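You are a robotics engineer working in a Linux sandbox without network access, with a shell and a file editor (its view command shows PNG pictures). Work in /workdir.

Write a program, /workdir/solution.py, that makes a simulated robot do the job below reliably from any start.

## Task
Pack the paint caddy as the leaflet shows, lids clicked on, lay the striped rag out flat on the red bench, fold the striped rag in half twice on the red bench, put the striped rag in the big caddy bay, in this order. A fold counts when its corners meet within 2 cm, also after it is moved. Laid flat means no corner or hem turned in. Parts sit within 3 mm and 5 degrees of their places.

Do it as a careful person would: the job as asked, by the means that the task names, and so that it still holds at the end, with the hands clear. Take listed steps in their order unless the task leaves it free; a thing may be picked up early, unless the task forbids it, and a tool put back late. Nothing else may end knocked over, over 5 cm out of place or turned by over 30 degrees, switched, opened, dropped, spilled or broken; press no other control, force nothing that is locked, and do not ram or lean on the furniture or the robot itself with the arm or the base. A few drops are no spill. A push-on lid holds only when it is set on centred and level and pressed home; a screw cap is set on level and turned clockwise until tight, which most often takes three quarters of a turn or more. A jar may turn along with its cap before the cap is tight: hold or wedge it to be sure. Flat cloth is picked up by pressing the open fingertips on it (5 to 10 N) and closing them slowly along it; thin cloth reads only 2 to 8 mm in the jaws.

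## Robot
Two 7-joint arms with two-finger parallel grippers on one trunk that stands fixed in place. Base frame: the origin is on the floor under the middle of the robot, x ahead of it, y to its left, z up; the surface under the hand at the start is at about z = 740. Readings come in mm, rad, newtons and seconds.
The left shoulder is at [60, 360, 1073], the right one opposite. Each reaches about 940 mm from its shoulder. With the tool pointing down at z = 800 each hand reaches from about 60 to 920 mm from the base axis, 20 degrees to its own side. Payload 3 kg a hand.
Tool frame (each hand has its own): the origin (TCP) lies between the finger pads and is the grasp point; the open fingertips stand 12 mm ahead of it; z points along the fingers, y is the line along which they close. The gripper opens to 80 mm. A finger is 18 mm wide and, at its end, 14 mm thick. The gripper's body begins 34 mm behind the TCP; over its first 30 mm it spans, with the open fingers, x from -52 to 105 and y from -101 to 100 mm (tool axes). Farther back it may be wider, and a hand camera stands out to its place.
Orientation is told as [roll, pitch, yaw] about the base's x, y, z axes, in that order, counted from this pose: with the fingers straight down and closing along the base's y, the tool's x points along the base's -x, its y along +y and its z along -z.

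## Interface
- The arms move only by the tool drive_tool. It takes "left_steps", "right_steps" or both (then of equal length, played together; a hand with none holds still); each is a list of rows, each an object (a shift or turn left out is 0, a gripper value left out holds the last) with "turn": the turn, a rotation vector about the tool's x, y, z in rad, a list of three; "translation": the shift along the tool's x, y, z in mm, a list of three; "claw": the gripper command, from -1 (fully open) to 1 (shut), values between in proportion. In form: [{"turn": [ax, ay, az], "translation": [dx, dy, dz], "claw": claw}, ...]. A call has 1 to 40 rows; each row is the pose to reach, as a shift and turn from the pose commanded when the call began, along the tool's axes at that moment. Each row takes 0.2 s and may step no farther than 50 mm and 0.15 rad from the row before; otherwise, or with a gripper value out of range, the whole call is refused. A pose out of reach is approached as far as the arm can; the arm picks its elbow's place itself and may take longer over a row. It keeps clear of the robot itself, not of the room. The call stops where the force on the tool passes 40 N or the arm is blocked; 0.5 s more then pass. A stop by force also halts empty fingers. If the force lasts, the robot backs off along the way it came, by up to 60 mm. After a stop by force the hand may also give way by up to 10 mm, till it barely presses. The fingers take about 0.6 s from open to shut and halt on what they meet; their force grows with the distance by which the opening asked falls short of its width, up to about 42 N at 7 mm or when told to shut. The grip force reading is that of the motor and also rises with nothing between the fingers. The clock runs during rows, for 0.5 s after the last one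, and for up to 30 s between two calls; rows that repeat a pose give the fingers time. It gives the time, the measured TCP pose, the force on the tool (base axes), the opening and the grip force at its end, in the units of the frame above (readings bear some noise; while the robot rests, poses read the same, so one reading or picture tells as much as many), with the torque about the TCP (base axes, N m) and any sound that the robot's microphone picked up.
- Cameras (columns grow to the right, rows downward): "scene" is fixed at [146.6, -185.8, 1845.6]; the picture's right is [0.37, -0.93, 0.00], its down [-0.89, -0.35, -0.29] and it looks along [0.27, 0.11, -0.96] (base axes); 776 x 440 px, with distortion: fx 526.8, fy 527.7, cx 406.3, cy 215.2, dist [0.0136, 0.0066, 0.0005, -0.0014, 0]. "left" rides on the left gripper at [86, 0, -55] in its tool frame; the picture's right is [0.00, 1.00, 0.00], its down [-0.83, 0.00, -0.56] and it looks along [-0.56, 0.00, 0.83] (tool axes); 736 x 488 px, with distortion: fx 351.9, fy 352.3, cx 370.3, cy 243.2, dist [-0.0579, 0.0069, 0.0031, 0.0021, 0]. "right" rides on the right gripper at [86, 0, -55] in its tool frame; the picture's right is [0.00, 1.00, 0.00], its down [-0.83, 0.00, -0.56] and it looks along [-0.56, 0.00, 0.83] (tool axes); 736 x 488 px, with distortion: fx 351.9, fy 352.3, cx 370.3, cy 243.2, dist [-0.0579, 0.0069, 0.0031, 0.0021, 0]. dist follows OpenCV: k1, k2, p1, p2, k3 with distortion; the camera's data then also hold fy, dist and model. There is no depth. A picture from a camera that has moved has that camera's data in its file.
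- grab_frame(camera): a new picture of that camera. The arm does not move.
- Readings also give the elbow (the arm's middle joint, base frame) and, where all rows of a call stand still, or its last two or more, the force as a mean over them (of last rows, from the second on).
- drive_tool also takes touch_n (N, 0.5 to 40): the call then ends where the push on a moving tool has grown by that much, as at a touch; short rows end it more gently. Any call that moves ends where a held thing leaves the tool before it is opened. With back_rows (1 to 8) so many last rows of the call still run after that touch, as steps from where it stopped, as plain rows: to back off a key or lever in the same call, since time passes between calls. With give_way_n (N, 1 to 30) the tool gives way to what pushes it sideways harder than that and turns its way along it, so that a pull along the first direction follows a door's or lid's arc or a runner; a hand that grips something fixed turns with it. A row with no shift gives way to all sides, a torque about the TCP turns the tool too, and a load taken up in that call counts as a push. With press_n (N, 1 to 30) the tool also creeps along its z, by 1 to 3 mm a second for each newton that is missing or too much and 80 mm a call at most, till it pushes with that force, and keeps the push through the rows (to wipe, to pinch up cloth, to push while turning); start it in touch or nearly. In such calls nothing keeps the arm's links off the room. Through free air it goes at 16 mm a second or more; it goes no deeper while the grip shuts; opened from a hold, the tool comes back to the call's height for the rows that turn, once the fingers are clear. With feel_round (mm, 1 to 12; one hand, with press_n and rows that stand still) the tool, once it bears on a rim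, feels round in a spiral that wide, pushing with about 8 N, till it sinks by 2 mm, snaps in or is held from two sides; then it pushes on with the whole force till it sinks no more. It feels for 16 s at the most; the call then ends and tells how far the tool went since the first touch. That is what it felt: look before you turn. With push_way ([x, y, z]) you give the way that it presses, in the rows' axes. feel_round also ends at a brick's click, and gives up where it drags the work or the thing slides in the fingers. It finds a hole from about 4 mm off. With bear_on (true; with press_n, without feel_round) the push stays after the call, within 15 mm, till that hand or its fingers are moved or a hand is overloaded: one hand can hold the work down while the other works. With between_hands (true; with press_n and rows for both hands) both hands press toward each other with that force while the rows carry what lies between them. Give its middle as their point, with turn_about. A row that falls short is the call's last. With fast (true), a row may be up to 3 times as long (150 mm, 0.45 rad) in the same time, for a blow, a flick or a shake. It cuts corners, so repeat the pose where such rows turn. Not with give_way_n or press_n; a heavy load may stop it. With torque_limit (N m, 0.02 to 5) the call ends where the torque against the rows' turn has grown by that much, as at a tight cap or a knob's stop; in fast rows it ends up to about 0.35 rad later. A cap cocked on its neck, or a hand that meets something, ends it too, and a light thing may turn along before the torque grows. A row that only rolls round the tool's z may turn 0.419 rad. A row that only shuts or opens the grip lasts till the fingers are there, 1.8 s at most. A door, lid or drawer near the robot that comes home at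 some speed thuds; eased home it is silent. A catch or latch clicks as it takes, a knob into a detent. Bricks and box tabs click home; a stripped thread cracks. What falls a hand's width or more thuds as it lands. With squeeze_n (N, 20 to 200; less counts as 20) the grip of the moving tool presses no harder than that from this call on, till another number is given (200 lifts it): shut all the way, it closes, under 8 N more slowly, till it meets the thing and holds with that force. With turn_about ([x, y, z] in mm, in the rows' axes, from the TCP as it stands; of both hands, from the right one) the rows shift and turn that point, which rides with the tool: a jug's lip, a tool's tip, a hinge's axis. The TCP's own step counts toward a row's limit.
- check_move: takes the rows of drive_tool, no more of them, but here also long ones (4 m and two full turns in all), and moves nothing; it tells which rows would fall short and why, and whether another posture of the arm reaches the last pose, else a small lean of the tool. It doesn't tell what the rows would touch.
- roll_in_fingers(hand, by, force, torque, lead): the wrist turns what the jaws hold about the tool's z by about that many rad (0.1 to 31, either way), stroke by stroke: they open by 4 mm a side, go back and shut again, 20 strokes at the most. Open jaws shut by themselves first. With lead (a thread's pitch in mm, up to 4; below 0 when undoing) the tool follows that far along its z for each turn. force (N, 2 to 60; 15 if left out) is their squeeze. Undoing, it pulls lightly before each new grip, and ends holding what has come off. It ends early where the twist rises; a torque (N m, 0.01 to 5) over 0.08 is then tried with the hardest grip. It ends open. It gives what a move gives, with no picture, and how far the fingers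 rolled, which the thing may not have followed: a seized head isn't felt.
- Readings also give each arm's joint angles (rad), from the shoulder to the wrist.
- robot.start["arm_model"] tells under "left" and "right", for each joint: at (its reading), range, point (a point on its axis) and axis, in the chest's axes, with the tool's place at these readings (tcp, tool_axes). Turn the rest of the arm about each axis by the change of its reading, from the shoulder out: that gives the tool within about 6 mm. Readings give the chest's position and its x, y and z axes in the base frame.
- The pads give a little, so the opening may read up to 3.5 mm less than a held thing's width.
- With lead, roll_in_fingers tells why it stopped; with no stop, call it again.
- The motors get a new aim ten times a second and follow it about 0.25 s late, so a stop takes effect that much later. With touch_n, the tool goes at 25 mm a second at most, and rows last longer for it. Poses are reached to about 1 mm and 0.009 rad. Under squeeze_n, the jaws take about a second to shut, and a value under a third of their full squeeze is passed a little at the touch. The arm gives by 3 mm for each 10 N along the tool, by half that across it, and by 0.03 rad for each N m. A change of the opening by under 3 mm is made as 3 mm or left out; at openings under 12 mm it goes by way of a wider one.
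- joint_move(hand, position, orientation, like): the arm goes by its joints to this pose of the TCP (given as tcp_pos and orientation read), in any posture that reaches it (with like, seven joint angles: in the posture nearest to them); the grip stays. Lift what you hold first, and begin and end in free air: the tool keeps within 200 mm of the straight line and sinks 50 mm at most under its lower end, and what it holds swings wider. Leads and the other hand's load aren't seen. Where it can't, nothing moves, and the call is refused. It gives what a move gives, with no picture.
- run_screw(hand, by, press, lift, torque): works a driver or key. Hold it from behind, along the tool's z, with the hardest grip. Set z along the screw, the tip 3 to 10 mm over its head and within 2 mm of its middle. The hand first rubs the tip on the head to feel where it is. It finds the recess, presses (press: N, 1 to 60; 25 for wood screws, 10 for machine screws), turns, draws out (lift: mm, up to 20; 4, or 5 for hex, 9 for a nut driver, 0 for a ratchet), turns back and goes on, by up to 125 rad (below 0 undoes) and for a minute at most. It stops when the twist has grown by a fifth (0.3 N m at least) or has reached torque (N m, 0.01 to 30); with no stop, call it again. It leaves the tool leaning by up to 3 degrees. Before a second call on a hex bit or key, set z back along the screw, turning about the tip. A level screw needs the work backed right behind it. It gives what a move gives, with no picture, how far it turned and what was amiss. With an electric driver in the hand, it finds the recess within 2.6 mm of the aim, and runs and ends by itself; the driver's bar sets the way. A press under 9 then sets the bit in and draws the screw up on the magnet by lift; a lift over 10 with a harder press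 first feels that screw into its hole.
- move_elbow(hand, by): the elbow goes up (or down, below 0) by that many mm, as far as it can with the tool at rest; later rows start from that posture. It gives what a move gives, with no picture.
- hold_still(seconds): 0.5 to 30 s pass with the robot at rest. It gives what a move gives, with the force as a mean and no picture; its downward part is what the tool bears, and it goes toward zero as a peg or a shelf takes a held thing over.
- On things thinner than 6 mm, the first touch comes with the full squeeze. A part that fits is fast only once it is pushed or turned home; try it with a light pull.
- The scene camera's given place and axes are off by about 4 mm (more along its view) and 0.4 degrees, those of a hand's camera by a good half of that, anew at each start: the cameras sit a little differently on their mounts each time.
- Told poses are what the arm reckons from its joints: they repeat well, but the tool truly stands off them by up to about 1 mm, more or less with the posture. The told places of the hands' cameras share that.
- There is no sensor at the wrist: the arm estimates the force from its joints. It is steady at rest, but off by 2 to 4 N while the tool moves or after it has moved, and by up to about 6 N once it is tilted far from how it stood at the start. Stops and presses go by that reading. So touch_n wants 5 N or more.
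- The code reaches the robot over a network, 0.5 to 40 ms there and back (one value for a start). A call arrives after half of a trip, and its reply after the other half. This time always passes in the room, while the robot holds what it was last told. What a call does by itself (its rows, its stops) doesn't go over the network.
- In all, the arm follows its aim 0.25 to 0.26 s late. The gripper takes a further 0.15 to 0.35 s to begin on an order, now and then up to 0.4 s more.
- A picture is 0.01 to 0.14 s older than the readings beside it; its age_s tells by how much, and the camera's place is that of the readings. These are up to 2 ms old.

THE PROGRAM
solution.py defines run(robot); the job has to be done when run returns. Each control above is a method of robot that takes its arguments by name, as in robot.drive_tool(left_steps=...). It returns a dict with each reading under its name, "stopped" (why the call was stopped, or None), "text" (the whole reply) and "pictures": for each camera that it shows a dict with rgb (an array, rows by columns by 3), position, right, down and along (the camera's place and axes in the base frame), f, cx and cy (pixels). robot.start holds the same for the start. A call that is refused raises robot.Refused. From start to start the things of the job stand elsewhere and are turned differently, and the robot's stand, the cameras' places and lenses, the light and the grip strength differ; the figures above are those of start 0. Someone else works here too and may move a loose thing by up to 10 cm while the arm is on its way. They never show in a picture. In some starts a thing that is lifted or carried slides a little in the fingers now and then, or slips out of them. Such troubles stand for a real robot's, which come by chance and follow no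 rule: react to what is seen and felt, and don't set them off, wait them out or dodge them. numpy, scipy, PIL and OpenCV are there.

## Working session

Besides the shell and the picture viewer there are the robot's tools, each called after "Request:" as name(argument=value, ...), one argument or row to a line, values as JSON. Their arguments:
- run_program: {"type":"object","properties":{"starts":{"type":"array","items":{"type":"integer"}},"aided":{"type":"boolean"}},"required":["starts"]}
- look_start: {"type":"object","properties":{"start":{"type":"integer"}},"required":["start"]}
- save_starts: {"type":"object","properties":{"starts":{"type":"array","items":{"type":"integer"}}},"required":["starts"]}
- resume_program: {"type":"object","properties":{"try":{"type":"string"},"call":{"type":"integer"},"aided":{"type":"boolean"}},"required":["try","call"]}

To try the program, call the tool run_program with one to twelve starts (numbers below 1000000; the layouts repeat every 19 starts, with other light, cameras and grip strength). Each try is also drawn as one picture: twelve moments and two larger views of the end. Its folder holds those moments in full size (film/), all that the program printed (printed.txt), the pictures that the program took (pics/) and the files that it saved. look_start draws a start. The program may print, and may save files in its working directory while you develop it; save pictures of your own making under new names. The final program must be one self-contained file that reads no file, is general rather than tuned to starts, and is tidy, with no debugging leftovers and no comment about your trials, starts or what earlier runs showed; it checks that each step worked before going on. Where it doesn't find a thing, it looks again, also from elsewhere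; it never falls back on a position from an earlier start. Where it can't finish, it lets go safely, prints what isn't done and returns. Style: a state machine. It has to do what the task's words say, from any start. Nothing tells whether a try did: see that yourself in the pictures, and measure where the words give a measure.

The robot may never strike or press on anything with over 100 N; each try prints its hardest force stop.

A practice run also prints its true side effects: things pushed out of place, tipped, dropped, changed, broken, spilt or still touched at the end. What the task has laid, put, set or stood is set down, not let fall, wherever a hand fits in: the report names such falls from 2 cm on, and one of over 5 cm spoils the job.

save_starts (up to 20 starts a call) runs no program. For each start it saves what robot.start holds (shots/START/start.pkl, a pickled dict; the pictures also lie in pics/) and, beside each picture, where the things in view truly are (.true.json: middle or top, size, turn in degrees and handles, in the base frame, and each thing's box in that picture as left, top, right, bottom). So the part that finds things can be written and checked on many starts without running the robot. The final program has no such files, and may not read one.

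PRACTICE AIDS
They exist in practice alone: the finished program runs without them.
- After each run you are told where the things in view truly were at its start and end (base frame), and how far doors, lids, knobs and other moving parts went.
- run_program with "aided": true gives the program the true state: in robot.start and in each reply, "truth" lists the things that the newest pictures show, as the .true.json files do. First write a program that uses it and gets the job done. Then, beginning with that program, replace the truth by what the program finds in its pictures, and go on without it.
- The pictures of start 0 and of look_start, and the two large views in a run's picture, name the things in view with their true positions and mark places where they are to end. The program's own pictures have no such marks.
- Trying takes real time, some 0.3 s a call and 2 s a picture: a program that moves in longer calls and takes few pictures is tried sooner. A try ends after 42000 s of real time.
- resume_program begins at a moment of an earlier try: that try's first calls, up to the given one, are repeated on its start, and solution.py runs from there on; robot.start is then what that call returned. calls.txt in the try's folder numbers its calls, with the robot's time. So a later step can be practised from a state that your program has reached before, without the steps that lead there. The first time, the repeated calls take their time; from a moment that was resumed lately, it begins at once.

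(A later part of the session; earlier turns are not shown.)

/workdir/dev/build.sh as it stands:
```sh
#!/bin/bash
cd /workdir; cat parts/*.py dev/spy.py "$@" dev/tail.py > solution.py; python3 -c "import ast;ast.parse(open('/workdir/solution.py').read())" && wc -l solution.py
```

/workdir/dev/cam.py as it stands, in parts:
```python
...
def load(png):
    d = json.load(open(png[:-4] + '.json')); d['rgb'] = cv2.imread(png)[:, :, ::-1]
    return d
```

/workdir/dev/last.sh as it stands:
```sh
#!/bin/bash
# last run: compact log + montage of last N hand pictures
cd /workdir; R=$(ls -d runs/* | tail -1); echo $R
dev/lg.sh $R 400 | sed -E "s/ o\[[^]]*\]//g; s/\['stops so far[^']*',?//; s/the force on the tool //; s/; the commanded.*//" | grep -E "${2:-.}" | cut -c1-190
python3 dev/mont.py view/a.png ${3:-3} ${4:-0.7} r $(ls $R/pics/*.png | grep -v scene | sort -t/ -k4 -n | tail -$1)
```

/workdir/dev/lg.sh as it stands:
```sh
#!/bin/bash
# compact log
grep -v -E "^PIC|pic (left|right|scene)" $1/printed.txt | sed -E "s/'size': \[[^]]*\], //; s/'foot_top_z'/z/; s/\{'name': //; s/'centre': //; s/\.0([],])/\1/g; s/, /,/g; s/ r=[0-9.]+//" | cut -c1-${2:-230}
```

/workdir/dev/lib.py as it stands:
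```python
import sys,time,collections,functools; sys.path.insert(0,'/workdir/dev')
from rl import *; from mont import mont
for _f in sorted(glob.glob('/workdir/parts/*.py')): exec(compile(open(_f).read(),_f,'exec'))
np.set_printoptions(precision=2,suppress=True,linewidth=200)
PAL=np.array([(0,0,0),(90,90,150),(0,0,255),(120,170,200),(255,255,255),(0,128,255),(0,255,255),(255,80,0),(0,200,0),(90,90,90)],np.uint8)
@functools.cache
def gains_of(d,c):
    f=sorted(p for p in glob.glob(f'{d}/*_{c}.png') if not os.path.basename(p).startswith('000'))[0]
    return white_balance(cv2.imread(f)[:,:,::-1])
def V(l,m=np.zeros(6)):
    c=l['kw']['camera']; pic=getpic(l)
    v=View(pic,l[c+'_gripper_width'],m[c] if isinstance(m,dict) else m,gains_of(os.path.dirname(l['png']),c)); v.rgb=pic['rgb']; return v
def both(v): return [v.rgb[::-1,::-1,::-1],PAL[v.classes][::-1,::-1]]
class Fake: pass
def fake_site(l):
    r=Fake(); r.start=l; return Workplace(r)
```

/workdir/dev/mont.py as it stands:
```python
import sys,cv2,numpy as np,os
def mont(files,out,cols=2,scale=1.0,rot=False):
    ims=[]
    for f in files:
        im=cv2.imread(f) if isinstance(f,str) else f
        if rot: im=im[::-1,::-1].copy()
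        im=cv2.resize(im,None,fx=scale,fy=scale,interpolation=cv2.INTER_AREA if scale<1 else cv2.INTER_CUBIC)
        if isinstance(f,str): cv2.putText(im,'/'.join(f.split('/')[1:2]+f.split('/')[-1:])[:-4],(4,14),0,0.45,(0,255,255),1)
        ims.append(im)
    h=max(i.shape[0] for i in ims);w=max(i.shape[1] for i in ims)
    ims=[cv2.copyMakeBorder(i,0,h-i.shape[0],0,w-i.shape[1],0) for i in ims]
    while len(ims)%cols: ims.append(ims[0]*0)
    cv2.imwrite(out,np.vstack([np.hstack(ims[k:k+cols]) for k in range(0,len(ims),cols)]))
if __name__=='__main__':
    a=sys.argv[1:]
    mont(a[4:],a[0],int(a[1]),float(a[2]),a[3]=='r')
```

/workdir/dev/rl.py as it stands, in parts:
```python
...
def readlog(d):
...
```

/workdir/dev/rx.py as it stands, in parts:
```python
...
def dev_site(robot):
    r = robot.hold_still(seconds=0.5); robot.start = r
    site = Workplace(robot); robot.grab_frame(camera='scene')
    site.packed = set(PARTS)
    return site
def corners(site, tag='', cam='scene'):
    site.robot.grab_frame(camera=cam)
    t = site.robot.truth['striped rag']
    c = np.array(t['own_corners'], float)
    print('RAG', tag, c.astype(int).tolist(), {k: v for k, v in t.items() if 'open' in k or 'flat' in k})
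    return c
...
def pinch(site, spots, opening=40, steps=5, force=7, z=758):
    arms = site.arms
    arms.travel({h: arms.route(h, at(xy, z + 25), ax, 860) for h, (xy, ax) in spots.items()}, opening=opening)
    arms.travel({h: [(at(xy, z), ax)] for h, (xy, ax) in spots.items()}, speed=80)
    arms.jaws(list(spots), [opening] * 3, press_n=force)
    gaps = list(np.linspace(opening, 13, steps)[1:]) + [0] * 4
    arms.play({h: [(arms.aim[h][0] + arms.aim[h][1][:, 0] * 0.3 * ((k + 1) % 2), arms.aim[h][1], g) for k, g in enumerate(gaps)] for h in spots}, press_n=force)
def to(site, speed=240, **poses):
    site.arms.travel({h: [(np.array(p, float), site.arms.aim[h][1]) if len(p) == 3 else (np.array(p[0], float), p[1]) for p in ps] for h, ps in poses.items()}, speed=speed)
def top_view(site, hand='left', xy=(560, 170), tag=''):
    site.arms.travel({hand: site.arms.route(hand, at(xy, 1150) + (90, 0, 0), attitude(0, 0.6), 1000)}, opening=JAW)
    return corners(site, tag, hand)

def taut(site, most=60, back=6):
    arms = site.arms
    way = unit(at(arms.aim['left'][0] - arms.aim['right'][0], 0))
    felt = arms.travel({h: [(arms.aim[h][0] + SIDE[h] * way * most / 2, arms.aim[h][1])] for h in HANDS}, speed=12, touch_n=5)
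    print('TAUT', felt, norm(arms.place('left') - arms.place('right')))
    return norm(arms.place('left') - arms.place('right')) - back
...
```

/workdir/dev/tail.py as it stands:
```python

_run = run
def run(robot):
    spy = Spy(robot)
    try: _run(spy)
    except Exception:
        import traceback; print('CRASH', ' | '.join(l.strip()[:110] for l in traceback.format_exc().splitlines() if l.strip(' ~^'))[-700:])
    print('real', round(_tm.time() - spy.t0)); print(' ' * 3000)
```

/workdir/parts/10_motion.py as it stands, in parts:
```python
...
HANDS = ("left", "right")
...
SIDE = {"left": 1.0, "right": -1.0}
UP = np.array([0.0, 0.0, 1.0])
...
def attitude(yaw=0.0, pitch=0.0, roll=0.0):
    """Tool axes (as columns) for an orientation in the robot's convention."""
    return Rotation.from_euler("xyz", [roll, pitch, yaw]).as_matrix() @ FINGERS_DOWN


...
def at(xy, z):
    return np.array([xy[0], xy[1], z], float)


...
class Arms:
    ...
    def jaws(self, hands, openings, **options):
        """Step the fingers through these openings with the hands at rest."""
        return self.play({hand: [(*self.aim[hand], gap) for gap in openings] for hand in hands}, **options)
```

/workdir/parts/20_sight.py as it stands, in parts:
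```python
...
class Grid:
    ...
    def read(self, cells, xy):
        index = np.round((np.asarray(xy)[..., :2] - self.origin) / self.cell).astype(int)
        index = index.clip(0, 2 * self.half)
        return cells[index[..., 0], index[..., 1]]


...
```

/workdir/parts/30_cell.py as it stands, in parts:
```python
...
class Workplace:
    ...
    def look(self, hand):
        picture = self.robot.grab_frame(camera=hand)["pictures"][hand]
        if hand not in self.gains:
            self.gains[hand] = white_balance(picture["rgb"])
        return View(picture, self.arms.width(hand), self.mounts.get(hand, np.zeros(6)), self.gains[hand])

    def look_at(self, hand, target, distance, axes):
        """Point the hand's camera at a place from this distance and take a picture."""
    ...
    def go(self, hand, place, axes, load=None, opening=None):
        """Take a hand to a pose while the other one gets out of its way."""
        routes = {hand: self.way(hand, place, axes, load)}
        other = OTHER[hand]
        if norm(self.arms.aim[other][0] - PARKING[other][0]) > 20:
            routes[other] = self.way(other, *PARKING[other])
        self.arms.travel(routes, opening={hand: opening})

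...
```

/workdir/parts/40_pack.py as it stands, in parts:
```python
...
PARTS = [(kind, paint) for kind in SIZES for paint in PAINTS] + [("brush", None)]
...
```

View /workdir/view/a.png

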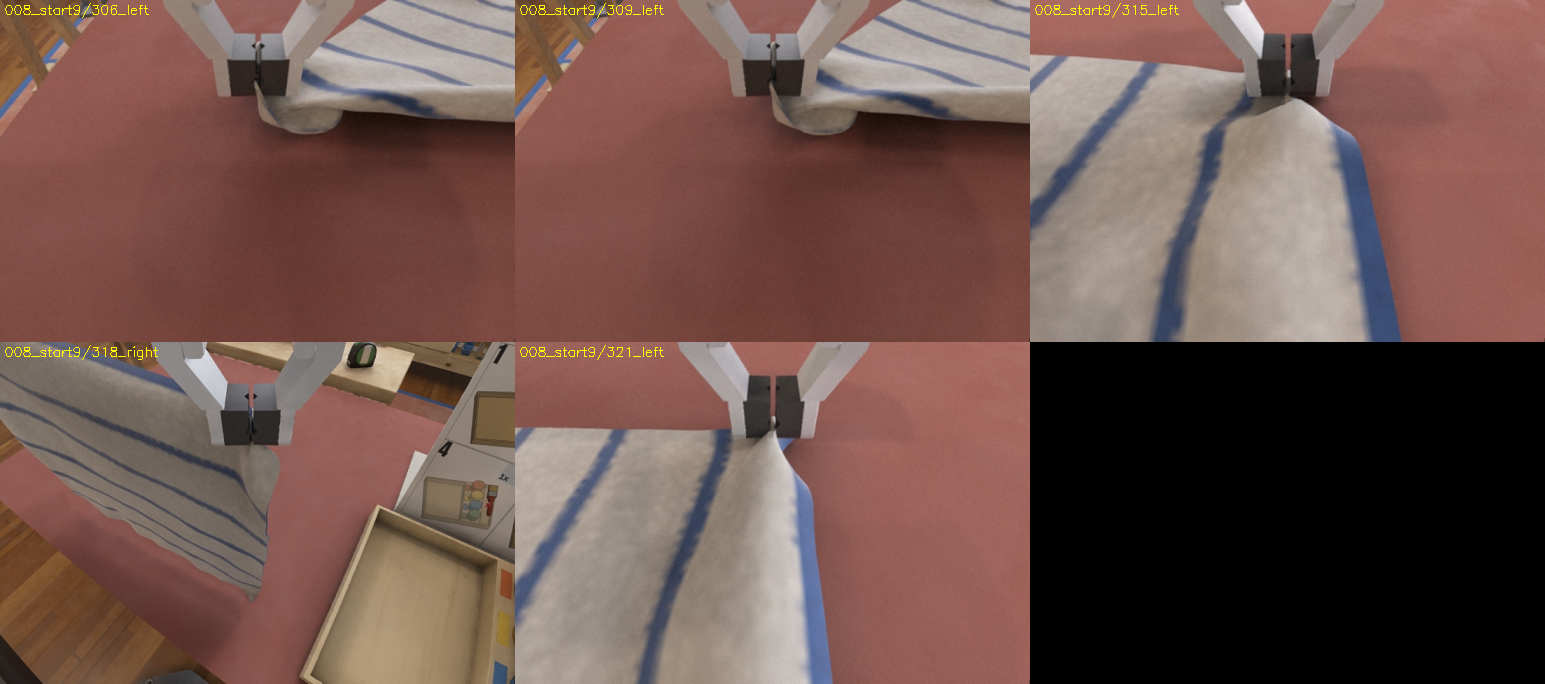

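```bash
cd /workdir && dev/lg.sh runs/008_start9 700 | tail -7 | cut -c1-600; tail -4 runs/008_start9/calls.txt| tr '\n' ';'; python3 - <<'EOF'
exec(open('/workdir/dev/lib.py').read())
for l in readlog('runs/008_start9'):
    if l['call']=='drive_tool': print(l['n'],l['left_tcp_pos'],l['left_orientation'],l['left_joint angles'],l['left_elbow'])
import pickle
m=pickle.load(open('shots/9/start.pkl','rb'))['arm_model']
for h in m: 
    print(h,{k:v for k,v in m[h].items() if k!='joints'} if isinstance(m[h],dict) else '')
    for j in m[h]['joints']: print('  ',j)
EOF
```

```text
  #15 t=358.3 L1 [739.5,311.7,762.1] o[0.002,0,1.572] F[1.2,0,-2.2] w40.1 R1 [740.2,-90.1,762.8] o[0.005,0.004,0.55] F[-0.9,0.8,-1] w39.8  
  #16 t=360.2 L7 [740.1,310.8,900.2] o[0.002,-0.002,1.572] F[1.7,0.2,-2.3] w40.1 R7 [740.5,-89.4,900.9] o[0.005,0.004,0.55] F[-0.3,-0.2,-0.9] w39.8  
  #17 t=362.9 R11 [450.1,-251.2,1050.3] o[0.002,0,0.551] F[-0.9,0.8,-1.3] w39.8  
  #18 t=366.3 L16 [700.5,153.8,1118.1] o[0.009,0.471,0.342] F[1.8,1.4,-0.1] w79.9  ['left hand out of reach,approached as far as the arm can: row 13 (row 13: the arm is stretched; short by 9.0 mm and 0.052 rad)']
CRASH Traceback (most recent call last): | File "solution.py",line 1642,in run | try: _run(spy) | File "solution.py",line 1626,in run | c = top_view(site,'left',(600,110),'flat') | File "solution.py",line 1596,in top_view | site.arms.travel({hand: site.arms.route(hand,at(xy,1150) + (90,0,0),attitude(0,0.6),1000)},opening=JAW | File "solution.py",line 203,in travel | return self.play(rows,**options) | File "solution.py",line 154,in play | raise Setback("a hand fell short of its aim") | <run_path>.Setback: a hand fell short of its aim
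real 184
                                                                                                                                                                                                                                                                                                                                                                                                                                                                                                                                                                                                                        
283 358.3 s drive_tool;284 360.2 s drive_tool;285 362.9 s drive_tool;286 366.3 s drive_tool;4 [438.7, 432.4, 766.6] [0.005, -0.002, 0.0] [0.187, 0.342, -0.239, 2.695, 0.586, 0.134, -0.621] [241.9, 344.9, 1344.1]
5 [618.7, 257.1, 782.1] [0.005, 0.0, 1.023] [0.646, 0.62, -0.431, 2.103, 0.503, 0.525, 0.864] [276.0, 239.8, 1287.0]
6 [618.4, 256.9, 756.2] [0.005, 0.0, 1.021] [0.614, 0.677, -0.391, 2.08, 0.536, 0.485, 0.84] [289.2, 237.1, 1271.1]
7 [619.0, 256.9, 754.1] [0.003, 0.0, 1.021] [0.609, 0.684, -0.386, 2.077, 0.539, 0.48, 0.836] [289.9, 236.8, 1270.0]
8 [619.3, 256.5, 754.2] [-0.004, -0.002, 1.021] [0.607, 0.682, -0.382, 2.08, 0.543, 0.471, 0.834] [289.9, 237.9, 1269.8]
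10 [420.8, 293.7, 1047.5] [0.003, 0.002, 1.567] [0.649, -0.592, -0.449, 2.653, -0.279, 1.054, 1.979] [-9.2, 458.0, 1376.9]
11 [421.0, 312.3, 1047.7] [0.003, 0.002, 1.567] [0.564, -0.593, -0.415, 2.66, -0.26, 1.052, 1.913] [-19.1, 449.1, 1377.0]
13 [740.3, 310.9, 762.4] [0.002, 0.0, 1.572] [0.374, 0.892, -0.342, 1.609, 0.41, 0.716, 1.408] [344.9, 278.1, 1211.0]
15 [739.5, 311.7, 762.1] [0.002, 0.0, 1.572] [0.374, 0.89, -0.342, 1.613, 0.41, 0.712, 1.407] [344.0, 278.1, 1210.9]
16 [740.1, 310.8, 900.2] [0.002, -0.002, 1.572] [0.431, 0.642, -0.424, 1.656, 0.316, 0.913, 1.459] [301.0, 286.0, 1281.0]
17 [740.1, 310.5, 899.9] [0.002, 0.0, 1.572] [0.431, 0.644, -0.422, 1.656, 0.316, 0.913, 1.459] [301.0, 286.0, 1281.0]
18 [700.5, 153.8, 1118.1] [0.009, 0.471, 0.342] [0.241, 0.988, -0.093, 0.384, 0.358, 2.166, 0.656] [362.0, 293.0, 1178.1]
left {'at': [0.25744, -0.14085, 0.09634, 2.41903, 0.0185, 0.86324, 0.33964], 'range': [[-2.86234, 2.86234], [-1.72788, 1.72788], [-2.86234, 2.86234], [0.10472, 3.03687], [-2.86234, 2.86234], [-0.57596, 3.12414], [-3.64774, 2.07694]], 'point': [[60.0, 360.0, 0.0], [60.0, 360.0, 0.0], [17.1, 371.3, 312.9], [93.7, 342.9, 324.4], [418.7, 226.0, 137.3], [418.7, 226.0, 137.3], [501.5, 196.5, 30.3]], 'axis': [[0.0, 0.0, -1.0], [0.2546, 0.967, 0.0], [0.1358, -0.0357, -0.9901], [0.3455, 0.9383, 0.0135], [-0.7159, 0.2542, 0.6503], [0.3342, 0.9425, -0.0005], [0.0006, 0.0004, 1.0]], 'slides': [False, False, False, False, False, False, False], 'tcp': [501.5, 196.5, -69.7], 'tool_axes': [[-1.0, 0.0011, 0.0006], [0.0011, 1.0, -0.0004], [-0.0006, -0.0004, -1.0]]}Traceback (most recent call last):
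  File "<stdin>", line 8, in <module>
KeyError: 'joints'
```

```bash
cd /workdir && python3 - <<'EOF'
p='dev/rx.py'; s=open(p).read()
a=s.index("def top_view"); b=s.index("def taut")
s=s[:a]+'''def top_view(site, hand='left', xy=(560, 170), tag='', distance=400):
    site.look_at(hand, at(xy, 740), distance, attitude(0, 0.35))
    t = site.robot.truth['striped rag']; c = np.array(t['own_corners'], float)
    print('RAG', tag, c.astype(int).tolist(), np.array(t['corners']).astype(int).tolist(), t['top_z'], t['lies_open'])
    return c
def arc(a, b, height, n=10):
    a, b = np.array(a, float), np.array(b, float)
    return [a + (b - a) * s + UP * height * math.sin(math.pi * s) for s in np.arange(1, n + 1) / n]
'''+s[b:]
open(p,'w').write(s)
EOF
cat > dev/e4.py <<'EOF'
def run(robot):
    site = dev_site(robot); arms = site.arms
    c = top_view(site, 'left', (640, 110), 'flat')
    near = sorted(c[np.argsort(c[:, 0])[:2]], key=lambda p: -p[1]); far = sorted(c[np.argsort(c[:, 0])[2:]], key=lambda p: -p[1])
    pinch(site, {h: (far[k][:2] + (-16, -14 * SIDE[h]), attitude(-SIDE[h] * math.pi / 2 if h == 'left' else -math.pi / 2)) for k, h in enumerate(HANDS)})
    corners(site, 'pinched', 'right')
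    to(site, speed=120, **{h: arc(arms.aim[h][0], at(near[k][:2] + (16, -14 * SIDE[h]), 762), 105) for k, h in enumerate(HANDS)})
    corners(site, 'over', 'right')
    arms.jaws(HANDS, [50])
    corners(site, 'open', 'right')
    to(site, **{h: [arms.aim[h][0] + UP * 120] for h in HANDS})
    to(site, right=[(450, -200, 1000)])
    c = top_view(site, 'left', (570, 110), 'folded', 330)
    end = np.array([c[:, 0].min() + 70, c[:, 1].max() - 20])
    pinch(site, {'left': (end, attitude(0))}, opening=46)
    corners(site, 'pinched', 'left')
    to(site, speed=120, left=arc(arms.aim['left'][0], (end[0] - 4, c[:, 1].min() + 20, 768), 160)[:5])
    corners(site, 'half', 'left')
    to(site, speed=120, left=arc(at(end, 754), (end[0] - 4, c[:, 1].min() + 20, 768), 160)[5:])
    corners(site, 'over', 'left')
    arms.jaws(['left'], [60])
    to(site, left=[arms.aim['left'][0] + UP * 100])
    c = top_view(site, 'left', (560, 10), 'twice', 260)
EOF
dev/build.sh dev/rx.py dev/e4.py
```

```text
1642 solution.py
```

Request:
resume_program(
  try="008_start9",
  call=285,
  aided=true,
)

```text
start 9: the program ran to its end; ended at 364 s after 2 calls; force stops 0; side effects: none; picture: runs/009_start9/film.png
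truly, at the start (base frame, mm): green sample pot middle [479.0, 191.0, 771.0], turned -9.0 degrees; blue sample pot middle [604.0, 316.0, 771.0], turned -62.0 degrees; yellow sample pot middle [380.0, 408.0, 771.0], turned -61.0 degrees; orange sample pot middle [456.0, 80.0, 771.0], turned 76.0 degrees; sash brush middle [486.0, -114.0, 748.0], turned -90.0 degrees; green pot lid middle [582.0, 219.0, 747.0], turned -164.0 degrees; blue pot lid middle [461.0, -21.0, 747.0], turned -41.0 degrees; yellow pot lid middle [524.0, 443.0, 747.0], turned -158.0 degrees; orange pot lid middle [459.0, 313.0, 747.0], turned 36.0 degrees; striped rag middle [631.0, 46.0, 756.0], its own corners [[511.0, 56.0, 741.0], [593.0, 109.0, 742.0], [786.0, 87.0, 741.0], [678.0, -31.0, 777.0]], 23% lying open; red bench top [670.0, -75.0, 740.0], turned -90.0 degrees; big caddy bay top [515.0, -281.0, 746.0], turned -90.0 degrees; leaflet middle [778.0, -428.0, 873.0], turned -91.0 degrees; paint caddy middle [515.0, -350.0, 758.0], turned -90.0 degrees
truly, at the end (base frame, mm): green sample pot middle [412.0, -423.0, 777.0], turned -10.0 degrees; blue sample pot middle [480.0, -423.0, 777.0], turned -61.0 degrees; yellow sample pot middle [550.0, -425.0, 777.0], turned -59.0 degrees; orange sample pot middle [618.0, -425.0, 777.0], turned 77.0 degrees; sash brush middle [515.0, -487.0, 768.0], turned -90.0 degrees; green pot lid middle [412.0, -423.0, 806.0], turned 173.0 degrees; blue pot lid middle [480.0, -423.0, 806.0], turned -40.0 degrees; yellow pot lid middle [550.0, -425.0, 806.0], turned -158.0 degrees; orange pot lid middle [618.0, -425.0, 806.0], turned 36.0 degrees; striped rag middle [615.0, 113.0, 741.0], its own corners [[757.0, -99.0, 741.0], [472.0, -90.0,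 754.0], [477.0, 335.0, 741.0], [760.0, 319.0, 742.0]], 97% lying open; red bench top [670.0, -75.0, 740.0], turned -90.0 degrees; big caddy bay top [515.0, -280.0, 746.0], turned -90.0 degrees; paint caddy middle [515.0, -349.0, 758.0], turned -90.0 degrees; leaflet middle [778.0, -428.0, 873.0], turned -91.0 degrees
```

```bash
cd /workdir; dev/last.sh 9 "RAG|TAUT|press|CRASH|real"
```

```text
runs/009_start9
CRASH ,line 1614,in run | c = top_view(site,'left',(640,110),'flat') | File "solution.py",line 1596,in top_view | site.look_at(hand,at(xy,740),distance,attitude(0,0.35)) | File "solution.py"
real 4Traceback (most recent call last):
  File "/workdir/dev/mont.py", line 16, in <module>
    mont(a[4:],a[0],int(a[1]),float(a[2]),a[3]=='r')
    ~~~~^^^^^^^^^^^^^^^^^^^^^^^^^^^^^^^^^^^^^^^^^^^^
  File "/workdir/dev/mont.py", line 10, in mont
    h=max(i.shape[0] for i in ims);w=max(i.shape[1] for i in ims)
ValueError: max() iterable argument is empty
```

View /workdir/view/a.png

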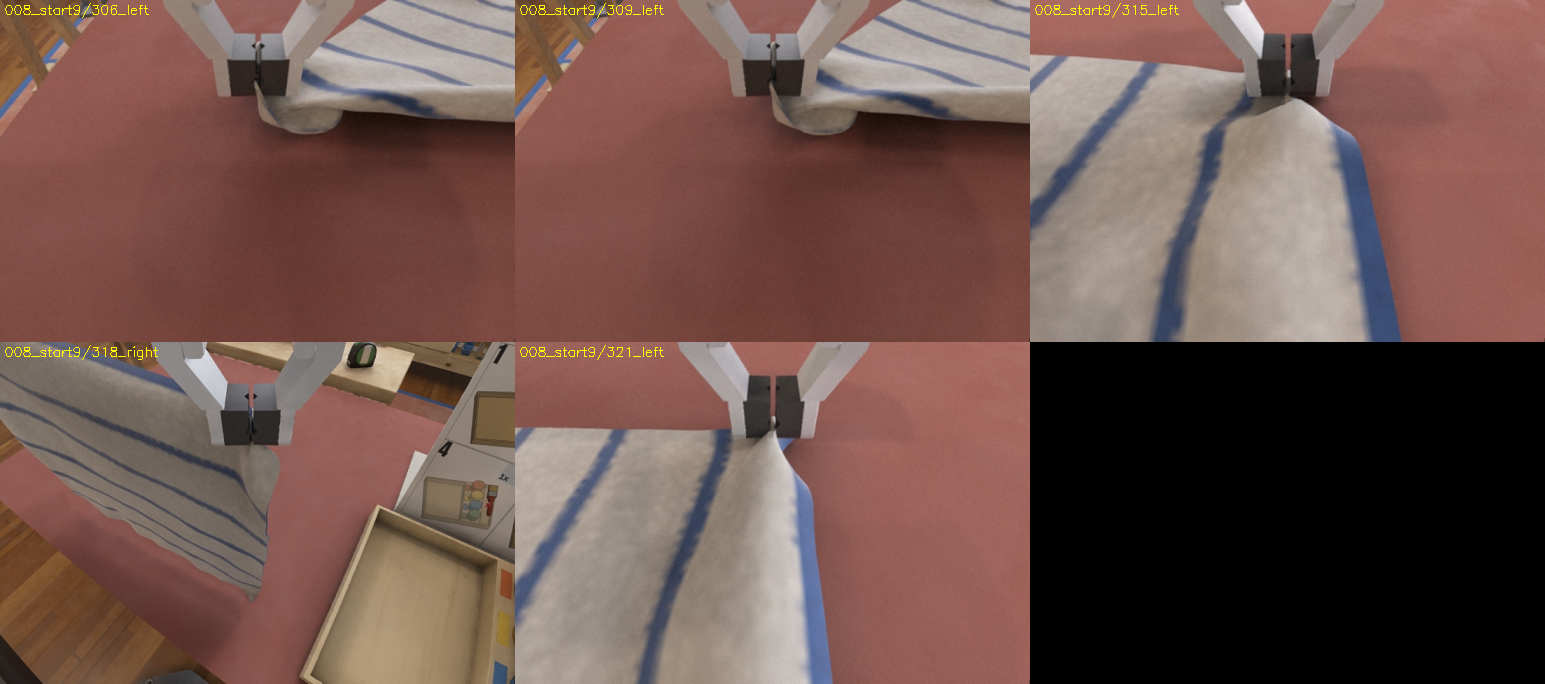

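```bash
cd /workdir && python3 - <<'EOF'
p='dev/rx.py'; s=open(p).read()
s=s.replace('''    site.packed = set(PARTS)
''','''    site.packed = set(PARTS)
    site.bench = np.array([670., -75, 0]); site.caddy = np.array([515., -349, 0]); site.leaflet = np.array([682., -428, 0])
    site.mounts = {'right': np.array([-2.45, 1.81, 1.15, -3.16e-03, -5.5e-03, -1.19e-03]), 'left': np.array([1.43, .44, 1.94, -3.18e-03, 1.4e-03, -5.04e-03])}
''')
open(p,'w').write(s)
EOF
dev/build.sh dev/rx.py dev/e4.py
```

```text
1644 solution.py
```

Request:
resume_program(
  try="008_start9",
  call=285,
  aided=true,
)

```text
start 9: the program ran to its end; ended at 415 s after 30 calls; force stops 0; side effects: none; picture: runs/010_start9/film.png
truly, at the start (base frame, mm): green sample pot middle [479.0, 191.0, 771.0], turned -9.0 degrees; blue sample pot middle [604.0, 316.0, 771.0], turned -62.0 degrees; yellow sample pot middle [380.0, 408.0, 771.0], turned -61.0 degrees; orange sample pot middle [456.0, 80.0, 771.0], turned 76.0 degrees; sash brush middle [486.0, -114.0, 748.0], turned -90.0 degrees; green pot lid middle [582.0, 219.0, 747.0], turned -164.0 degrees; blue pot lid middle [461.0, -21.0, 747.0], turned -41.0 degrees; yellow pot lid middle [524.0, 443.0, 747.0], turned -158.0 degrees; orange pot lid middle [459.0, 313.0, 747.0], turned 36.0 degrees; striped rag middle [631.0, 46.0, 756.0], its own corners [[511.0, 56.0, 741.0], [593.0, 109.0, 742.0], [786.0, 87.0, 741.0], [678.0, -31.0, 777.0]], 23% lying open; red bench top [670.0, -75.0, 740.0], turned -90.0 degrees; big caddy bay top [515.0, -281.0, 746.0], turned -90.0 degrees; leaflet middle [778.0, -428.0, 873.0], turned -91.0 degrees; paint caddy middle [515.0, -350.0, 758.0], turned -90.0 degrees
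truly, at the end (base frame, mm): green sample pot middle [412.0, -423.0, 777.0], turned -10.0 degrees; blue sample pot middle [480.0, -423.0, 777.0], turned -61.0 degrees; yellow sample pot middle [550.0, -425.0, 777.0], turned -59.0 degrees; orange sample pot middle [618.0, -425.0, 777.0], turned 77.0 degrees; sash brush middle [515.0, -487.0, 768.0], turned -90.0 degrees; green pot lid middle [412.0, -423.0, 806.0], turned 173.0 degrees; blue pot lid middle [480.0, -423.0, 806.0], turned -40.0 degrees; yellow pot lid middle [550.0, -425.0, 806.0], turned -158.0 degrees; orange pot lid middle [618.0, -425.0, 806.0], turned 36.0 degrees; striped rag middle [536.0, 1.0, 745.0], its own corners [[459.0, -92.0, 741.0], [485.0, -91.0, 741.0], [477.0, -95.0, 764.0], [456.0, -111.0, 742.0]], 27% lying open; red bench top [670.0, -75.0, 740.0], turned -90.0 degrees; big caddy bay top [515.0, -280.0, 746.0], turned -90.0 degrees; paint caddy middle [515.0, -349.0, 758.0], turned -90.0 degrees; leaflet middle [778.0, -428.0, 873.0], turned -91.0 degrees
```

```bash
cd /workdir; dev/last.sh 9 "RAG|TAUT|press|CRASH|real"
```

```text
runs/010_start9
RAG flat [[757,-99,741],[472,-90,754],[477,335,741],[760,319,742]] [[477,335,741],[472,-90,754],[757,-99,741],[760,319,742]] 754.0 0.97
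  #7 t=373.0 L3 [743.5,305.5,754.1] F[1.5,0.8,0.7] w40.1 R3 [742.1,-85.5,753.9] F[-2.2,-0.8,7.5] w40.1 {'press_n': 7} 
  #8 t=380.1 L8 [745.1,304.8,753.9] F[2,-0.9,5.6] w2.4 R8 [741.7,-85,754] F[-0.4,0.6,6.6] w3.7 {'press_n': 7} 
RAG pinched [[742,-94,747],[487,-94,754],[490,336,741],[745,318,741]] {'lies_open': 0.92}
RAG over [[488,-85,751],[484,-97,742],[478,333,741],[492,333,745]] {'lies_open': 0.45}
RAG open [[470,-90,763],[485,-97,747],[478,331,741],[474,325,761]] {'lies_open': 0.51}
RAG folded [[462,-92,752],[485,-97,745],[478,331,741],[473,325,761]] [[473,328,747],[462,-92,752],[609,-102,752],[609,331,741]] 761.0 0.52
  #20 t=397.2 L3 [533,310.8,754.1] F[-3,-0.1,7.1] w45.9 {'press_n': 7} 
  #21 t=404.5 L8 [533.8,311.5,754.3] F[1.2,2,7] w6.5 {'press_n': 7} 
RAG pinched [[461,-78,751],[485,-83,746],[489,332,741],[482,328,773]] {'lies_open': 0.5}
RAG half [[461,-78,751],[485,-83,746],[487,137,899],[471,122,930]] {'lies_open': 0.3}
RAG over [[461,-88,752],[485,-91,742],[478,-63,748],[464,-70,779]] {'lies_open': 0.25}
RAG twice [[459,-92,741],[485,-91,741],[477,-95,764],[456,-111,742]] [[458,103,756],[456,-111,742],[598,-113,749],[609,104,766]] 766.0 0.27
real 291
```

View /workdir/view/a.png

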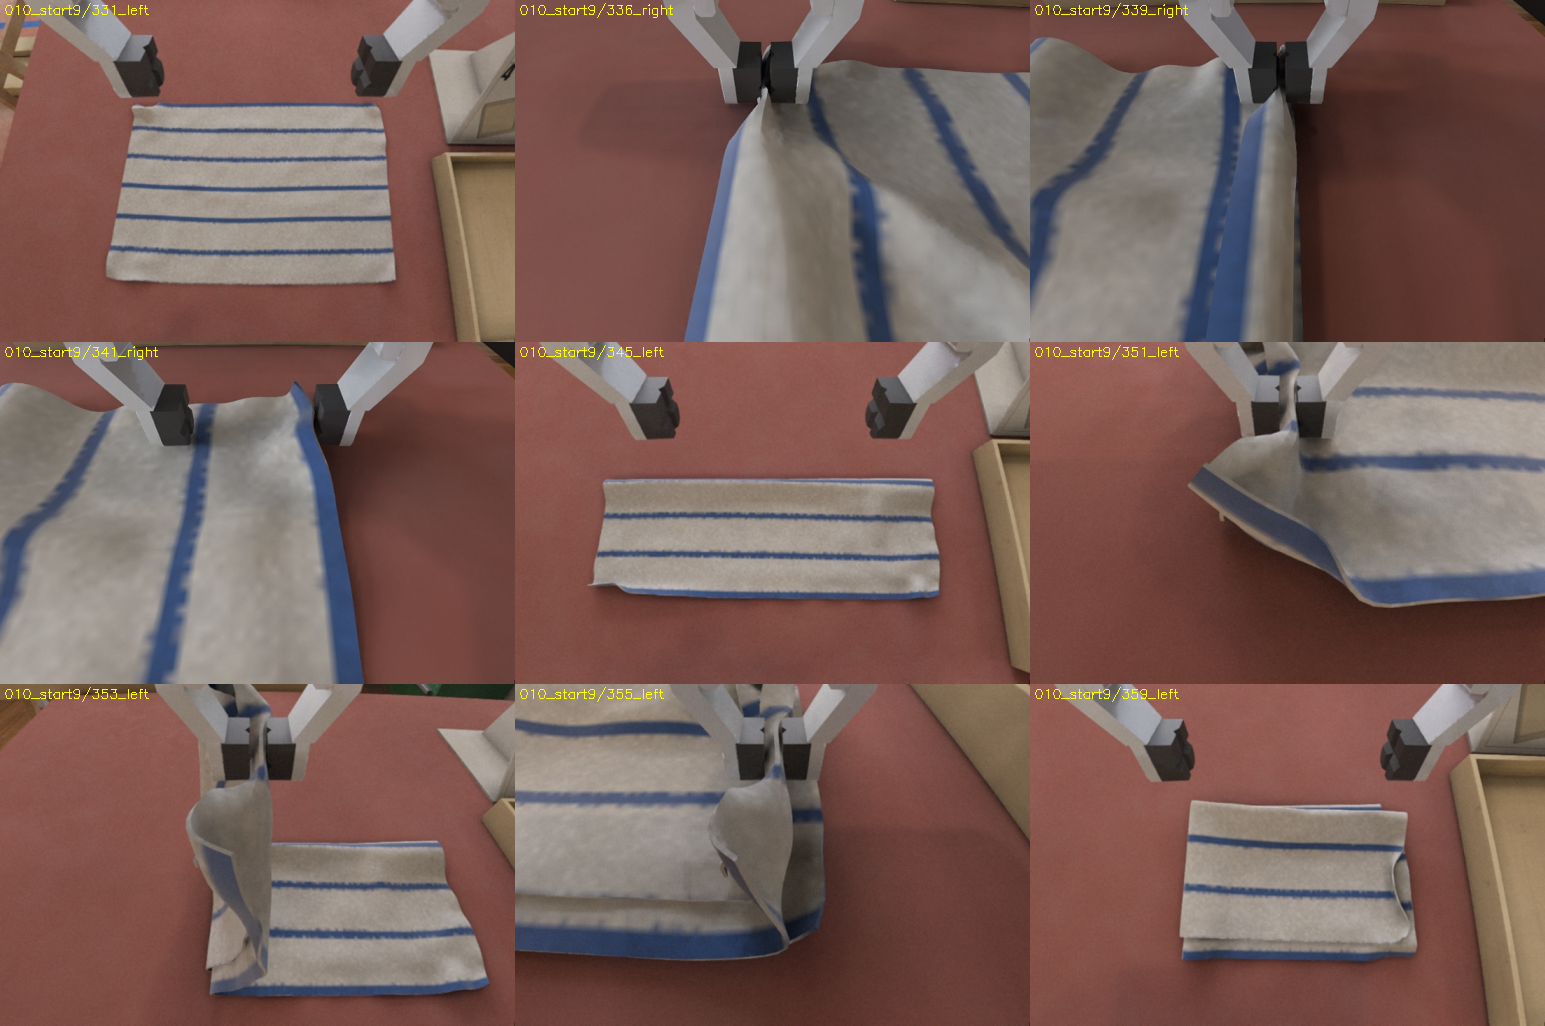

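```bash
cd /workdir
cat > dev/e4.py <<'EOF'
def run(robot):
    site = dev_site(robot); arms = site.arms
    c = top_view(site, 'left', (640, 110), 'flat')
    far, near = {'left': 3, 'right': 0}, {'left': 2, 'right': 1}
    pinch(site, {h: (c[far[h]][:2] + (-16, -14 * SIDE[h]), attitude(-SIDE[h] * math.pi / 2)) for h in HANDS})
    c = corners(site, 'pinched', 'right')
    start = {h: arms.aim[h][0] for h in HANDS}
    path = lambda c, h: arc(start[h], at(c[near[h]][:2] + (31, -14 * SIDE[h]), 762), 105)
    to(site, speed=120, **{h: path(c, h)[:7] for h in HANDS})
    corners(site, 'mid', 'left'); c = corners(site, 'mid', 'right')
    to(site, speed=120, **{h: path(c, h)[7:] for h in HANDS})
    arms.jaws(HANDS, [40])
    corners(site, 'open', 'right')
    to(site, speed=50, **{h: [at(arms.aim[h][0], 759), at(arms.aim[h][0] - (48, 0, 0), 758)] for h in HANDS})
    arms.jaws(HANDS, [40] * 3, press_n=6)
    to(site, **{h: [arms.aim[h][0] + UP * 100] for h in HANDS})
    corners(site, 'wiped', 'right')
    c = top_view(site, 'left', (570, 110), 'folded', 330)
    pinch(site, {'left': (c[2][:2] + (50, -20), attitude(0))}, opening=46)
    c = corners(site, 'pinched', 'left')
    start = arms.aim['left'][0]
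    path = lambda c: arc(start, at(c[1][:2] + (50, 36), 768), 160)
    to(site, speed=120, left=path(c)[:7])
    c = corners(site, 'mid', 'left')
    to(site, speed=120, left=path(c)[7:])
    arms.jaws(['left'], [50])
    corners(site, 'open', 'left')
    to(site, speed=50, left=[at(arms.aim['left'][0], 765), at(arms.aim['left'][0] - (0, 58, 0), 763)])
    arms.jaws(['left'], [50] * 3, press_n=6)
    to(site, left=[arms.aim['left'][0] + UP * 100])
    c = top_view(site, 'left', (560, 10), 'twice', 260)
    site.go('right', at(c[1][:2] + (55, 24), 800), attitude(0))
    pinch(site, {'right': (c[1][:2] + (55, 24), attitude(0))}, opening=56, z=764)
    corners(site, 'pinched', 'right')
    p = arms.aim['right'][0]
    to(site, speed=120, right=[p + (0, 30, 120), p + (0, 60, 270)])
    top_view_pose = site.look('right')
    corners(site, 'hung', 'scene')
    to(site, speed=150, right=[((630, -268, 1030), attitude(-math.pi / 2)), ((620, -268, 975), attitude(-math.pi / 2))])
    corners(site, 'dipped', 'right')
    to(site, speed=100, right=[(570, -268, 935), (450, -268, 810), (428, -268, 774)])
    corners(site, 'laid', 'right')
    arms.jaws(['right'], [50])
    to(site, right=[arms.aim['right'][0] + UP * 100])
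    c = top_view(site, 'right', (520, -280), 'bay', 300)
EOF
dev/build.sh dev/rx.py dev/e4.py
```

```text
1666 solution.py
```

Request:
resume_program(
  try="008_start9",
  call=285,
  aided=true,
)

```text
start 9: the program ran to its end; ended at 451 s after 53 calls; force stops 0; side effects: none; picture: runs/011_start9/film.png
truly, at the start (base frame, mm): green sample pot middle [479.0, 191.0, 771.0], turned -9.0 degrees; blue sample pot middle [604.0, 316.0, 771.0], turned -62.0 degrees; yellow sample pot middle [380.0, 408.0, 771.0], turned -61.0 degrees; orange sample pot middle [456.0, 80.0, 771.0], turned 76.0 degrees; sash brush middle [486.0, -114.0, 748.0], turned -90.0 degrees; green pot lid middle [582.0, 219.0, 747.0], turned -164.0 degrees; blue pot lid middle [461.0, -21.0, 747.0], turned -41.0 degrees; yellow pot lid middle [524.0, 443.0, 747.0], turned -158.0 degrees; orange pot lid middle [459.0, 313.0, 747.0], turned 36.0 degrees; striped rag middle [631.0, 46.0, 756.0], its own corners [[511.0, 56.0, 741.0], [593.0, 109.0, 742.0], [786.0, 87.0, 741.0], [678.0, -31.0, 777.0]], 23% lying open; red bench top [670.0, -75.0, 740.0], turned -90.0 degrees; big caddy bay top [515.0, -281.0, 746.0], turned -90.0 degrees; leaflet middle [778.0, -428.0, 873.0], turned -91.0 degrees; paint caddy middle [515.0, -350.0, 758.0], turned -90.0 degrees
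truly, at the end (base frame, mm): green sample pot middle [412.0, -423.0, 777.0], turned -10.0 degrees; blue sample pot middle [480.0, -423.0, 777.0], turned -61.0 degrees; yellow sample pot middle [550.0, -425.0, 777.0], turned -59.0 degrees; orange sample pot middle [618.0, -425.0, 777.0], turned 77.0 degrees; sash brush middle [515.0, -487.0, 768.0], turned -90.0 degrees; green pot lid middle [412.0, -423.0, 806.0], turned 173.0 degrees; blue pot lid middle [480.0, -423.0, 806.0], turned -40.0 degrees; yellow pot lid middle [550.0, -425.0, 806.0], turned -158.0 degrees; orange pot lid middle [618.0, -425.0, 806.0], turned 36.0 degrees; striped rag middle [496.0, -277.0, 754.0], its own corners [[400.0, -208.0, 750.0], [552.0, -347.0, 747.0], [383.0, -219.0, 764.0], [380.0, -215.0, 747.0]], 26% lying open; red bench top [670.0, -75.0, 740.0], turned -90.0 degrees; big caddy bay top [515.0, -280.0, 746.0], turned -90.0 degrees; paint caddy middle [515.0, -349.0, 758.0], turned -90.0 degrees; leaflet middle [778.0, -428.0, 873.0], turned -91.0 degrees
```

```bash
cd /workdir; dev/last.sh 15 "RAG|TAUT|press|CRASH|real" 4 0.55
```

```text
runs/011_start9
RAG flat [[757,-99,741],[472,-90,754],[477,335,741],[760,319,742]] [[477,335,741],[472,-90,754],[757,-99,741],[760,319,742]] 754.0 0.97
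  #7 t=373.2 L3 [744.3,305.5,753.7] F[-1.6,1.1,7.7] w40.5 R3 [741.8,-85.6,753.9] F[-2.5,-0.2,6.7] w40.1 {'press_n': 7} 
  #8 t=381.5 L8 [744.6,305.3,754] F[2.9,0.7,6.4] w2.7 R8 [741.6,-85.2,753.9] F[-3.1,0.8,7.6] w4.8 {'press_n': 7} 
RAG pinched [[743,-94,746],[486,-89,754],[501,341,741],[745,317,741]] {'lies_open': 0.92}
RAG mid [[584,-87,831],[489,-86,754],[498,341,741],[596,332,829]] {'lies_open': 0.52}
RAG mid [[584,-87,831],[489,-86,754],[498,341,741],[596,332,830]] {'lies_open': 0.52}
RAG open [[538,-75,755],[483,-85,752],[499,340,741],[522,327,765]] {'lies_open': 0.48}
  #17 t=390.4 L3 [480.9,327.5,754.5] F[0.7,0.3,4.8] w39.4 R3 [472.6,-72,754.8] F[-1.1,-0.7,8.1] w39.8 {'press_n': 6} 
RAG wiped [[471,-78,755],[482,-88,745],[497,340,741],[496,331,760]] {'lies_open': 0.49}
RAG folded [[471,-78,755],[482,-88,745],[497,340,741],[496,331,760]] [[471,-78,755],[611,-99,742],[631,333,756],[497,340,741]] 760.0 0.49
  #24 t=399.9 L3 [546.8,320.1,754.3] F[-1,4.1,5.1] w45.6 {'press_n': 7} 
  #25 t=408.2 L8 [547.3,319.9,754.4] F[-0.1,0.8,6.5] w6.1 {'press_n': 7} 
RAG pinched [[471,-66,755],[483,-76,747],[504,339,741],[513,331,775]] {'lies_open': 0.48}
RAG mid [[471,-66,755],[483,-76,747],[492,83,874],[504,61,903]] {'lies_open': 0.26}
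RAG open [[473,-69,755],[484,-78,745],[490,-59,772],[481,-75,746]] {'lies_open': 0.26}
  #33 t=419.1 L3 [533.7,-98.1,756.4] F[0.1,2.1,6.1] w50.0 {'press_n': 6} 
RAG twice [[471,-70,753],[484,-78,745],[487,-67,767],[480,-76,746]] [[471,-70,753],[612,-85,742],[629,130,743],[482,137,744]] 769.0 0.26
  #40 t=430.4 R3 [538.5,-53.4,755.3] F[-2.5,-1.4,7.4] w55.4 {'press_n': 7} 
  #41 t=434.4 R8 [539.3,-52.9,755.5] F[-2.3,0.4,6.1] w7.8 {'press_n': 7} 
RAG pinched [[486,-81,750],[488,-92,747],[505,-74,783],[498,-85,745]] {'lies_open': 0.24}
RAG hung [[485,-20,995],[613,-11,840],[502,4,1049],[502,-27,1011]] {'lies_open': 0.08}
RAG dipped [[596,-218,942],[598,-339,786],[619,-235,1001],[586,-237,960]] {'lies_open': 0.08}
RAG laid [[401,-216,751],[552,-347,747],[413,-244,803],[394,-236,756]] {'lies_open': 0.24}
RAG bay [[400,-208,750],[552,-347,747],[383,-219,764],[380,-215,747]] [[380,-215,747],[392,-349,747],[595,-345,753],[603,-204,748]] 775.0 0.26
real 615
```

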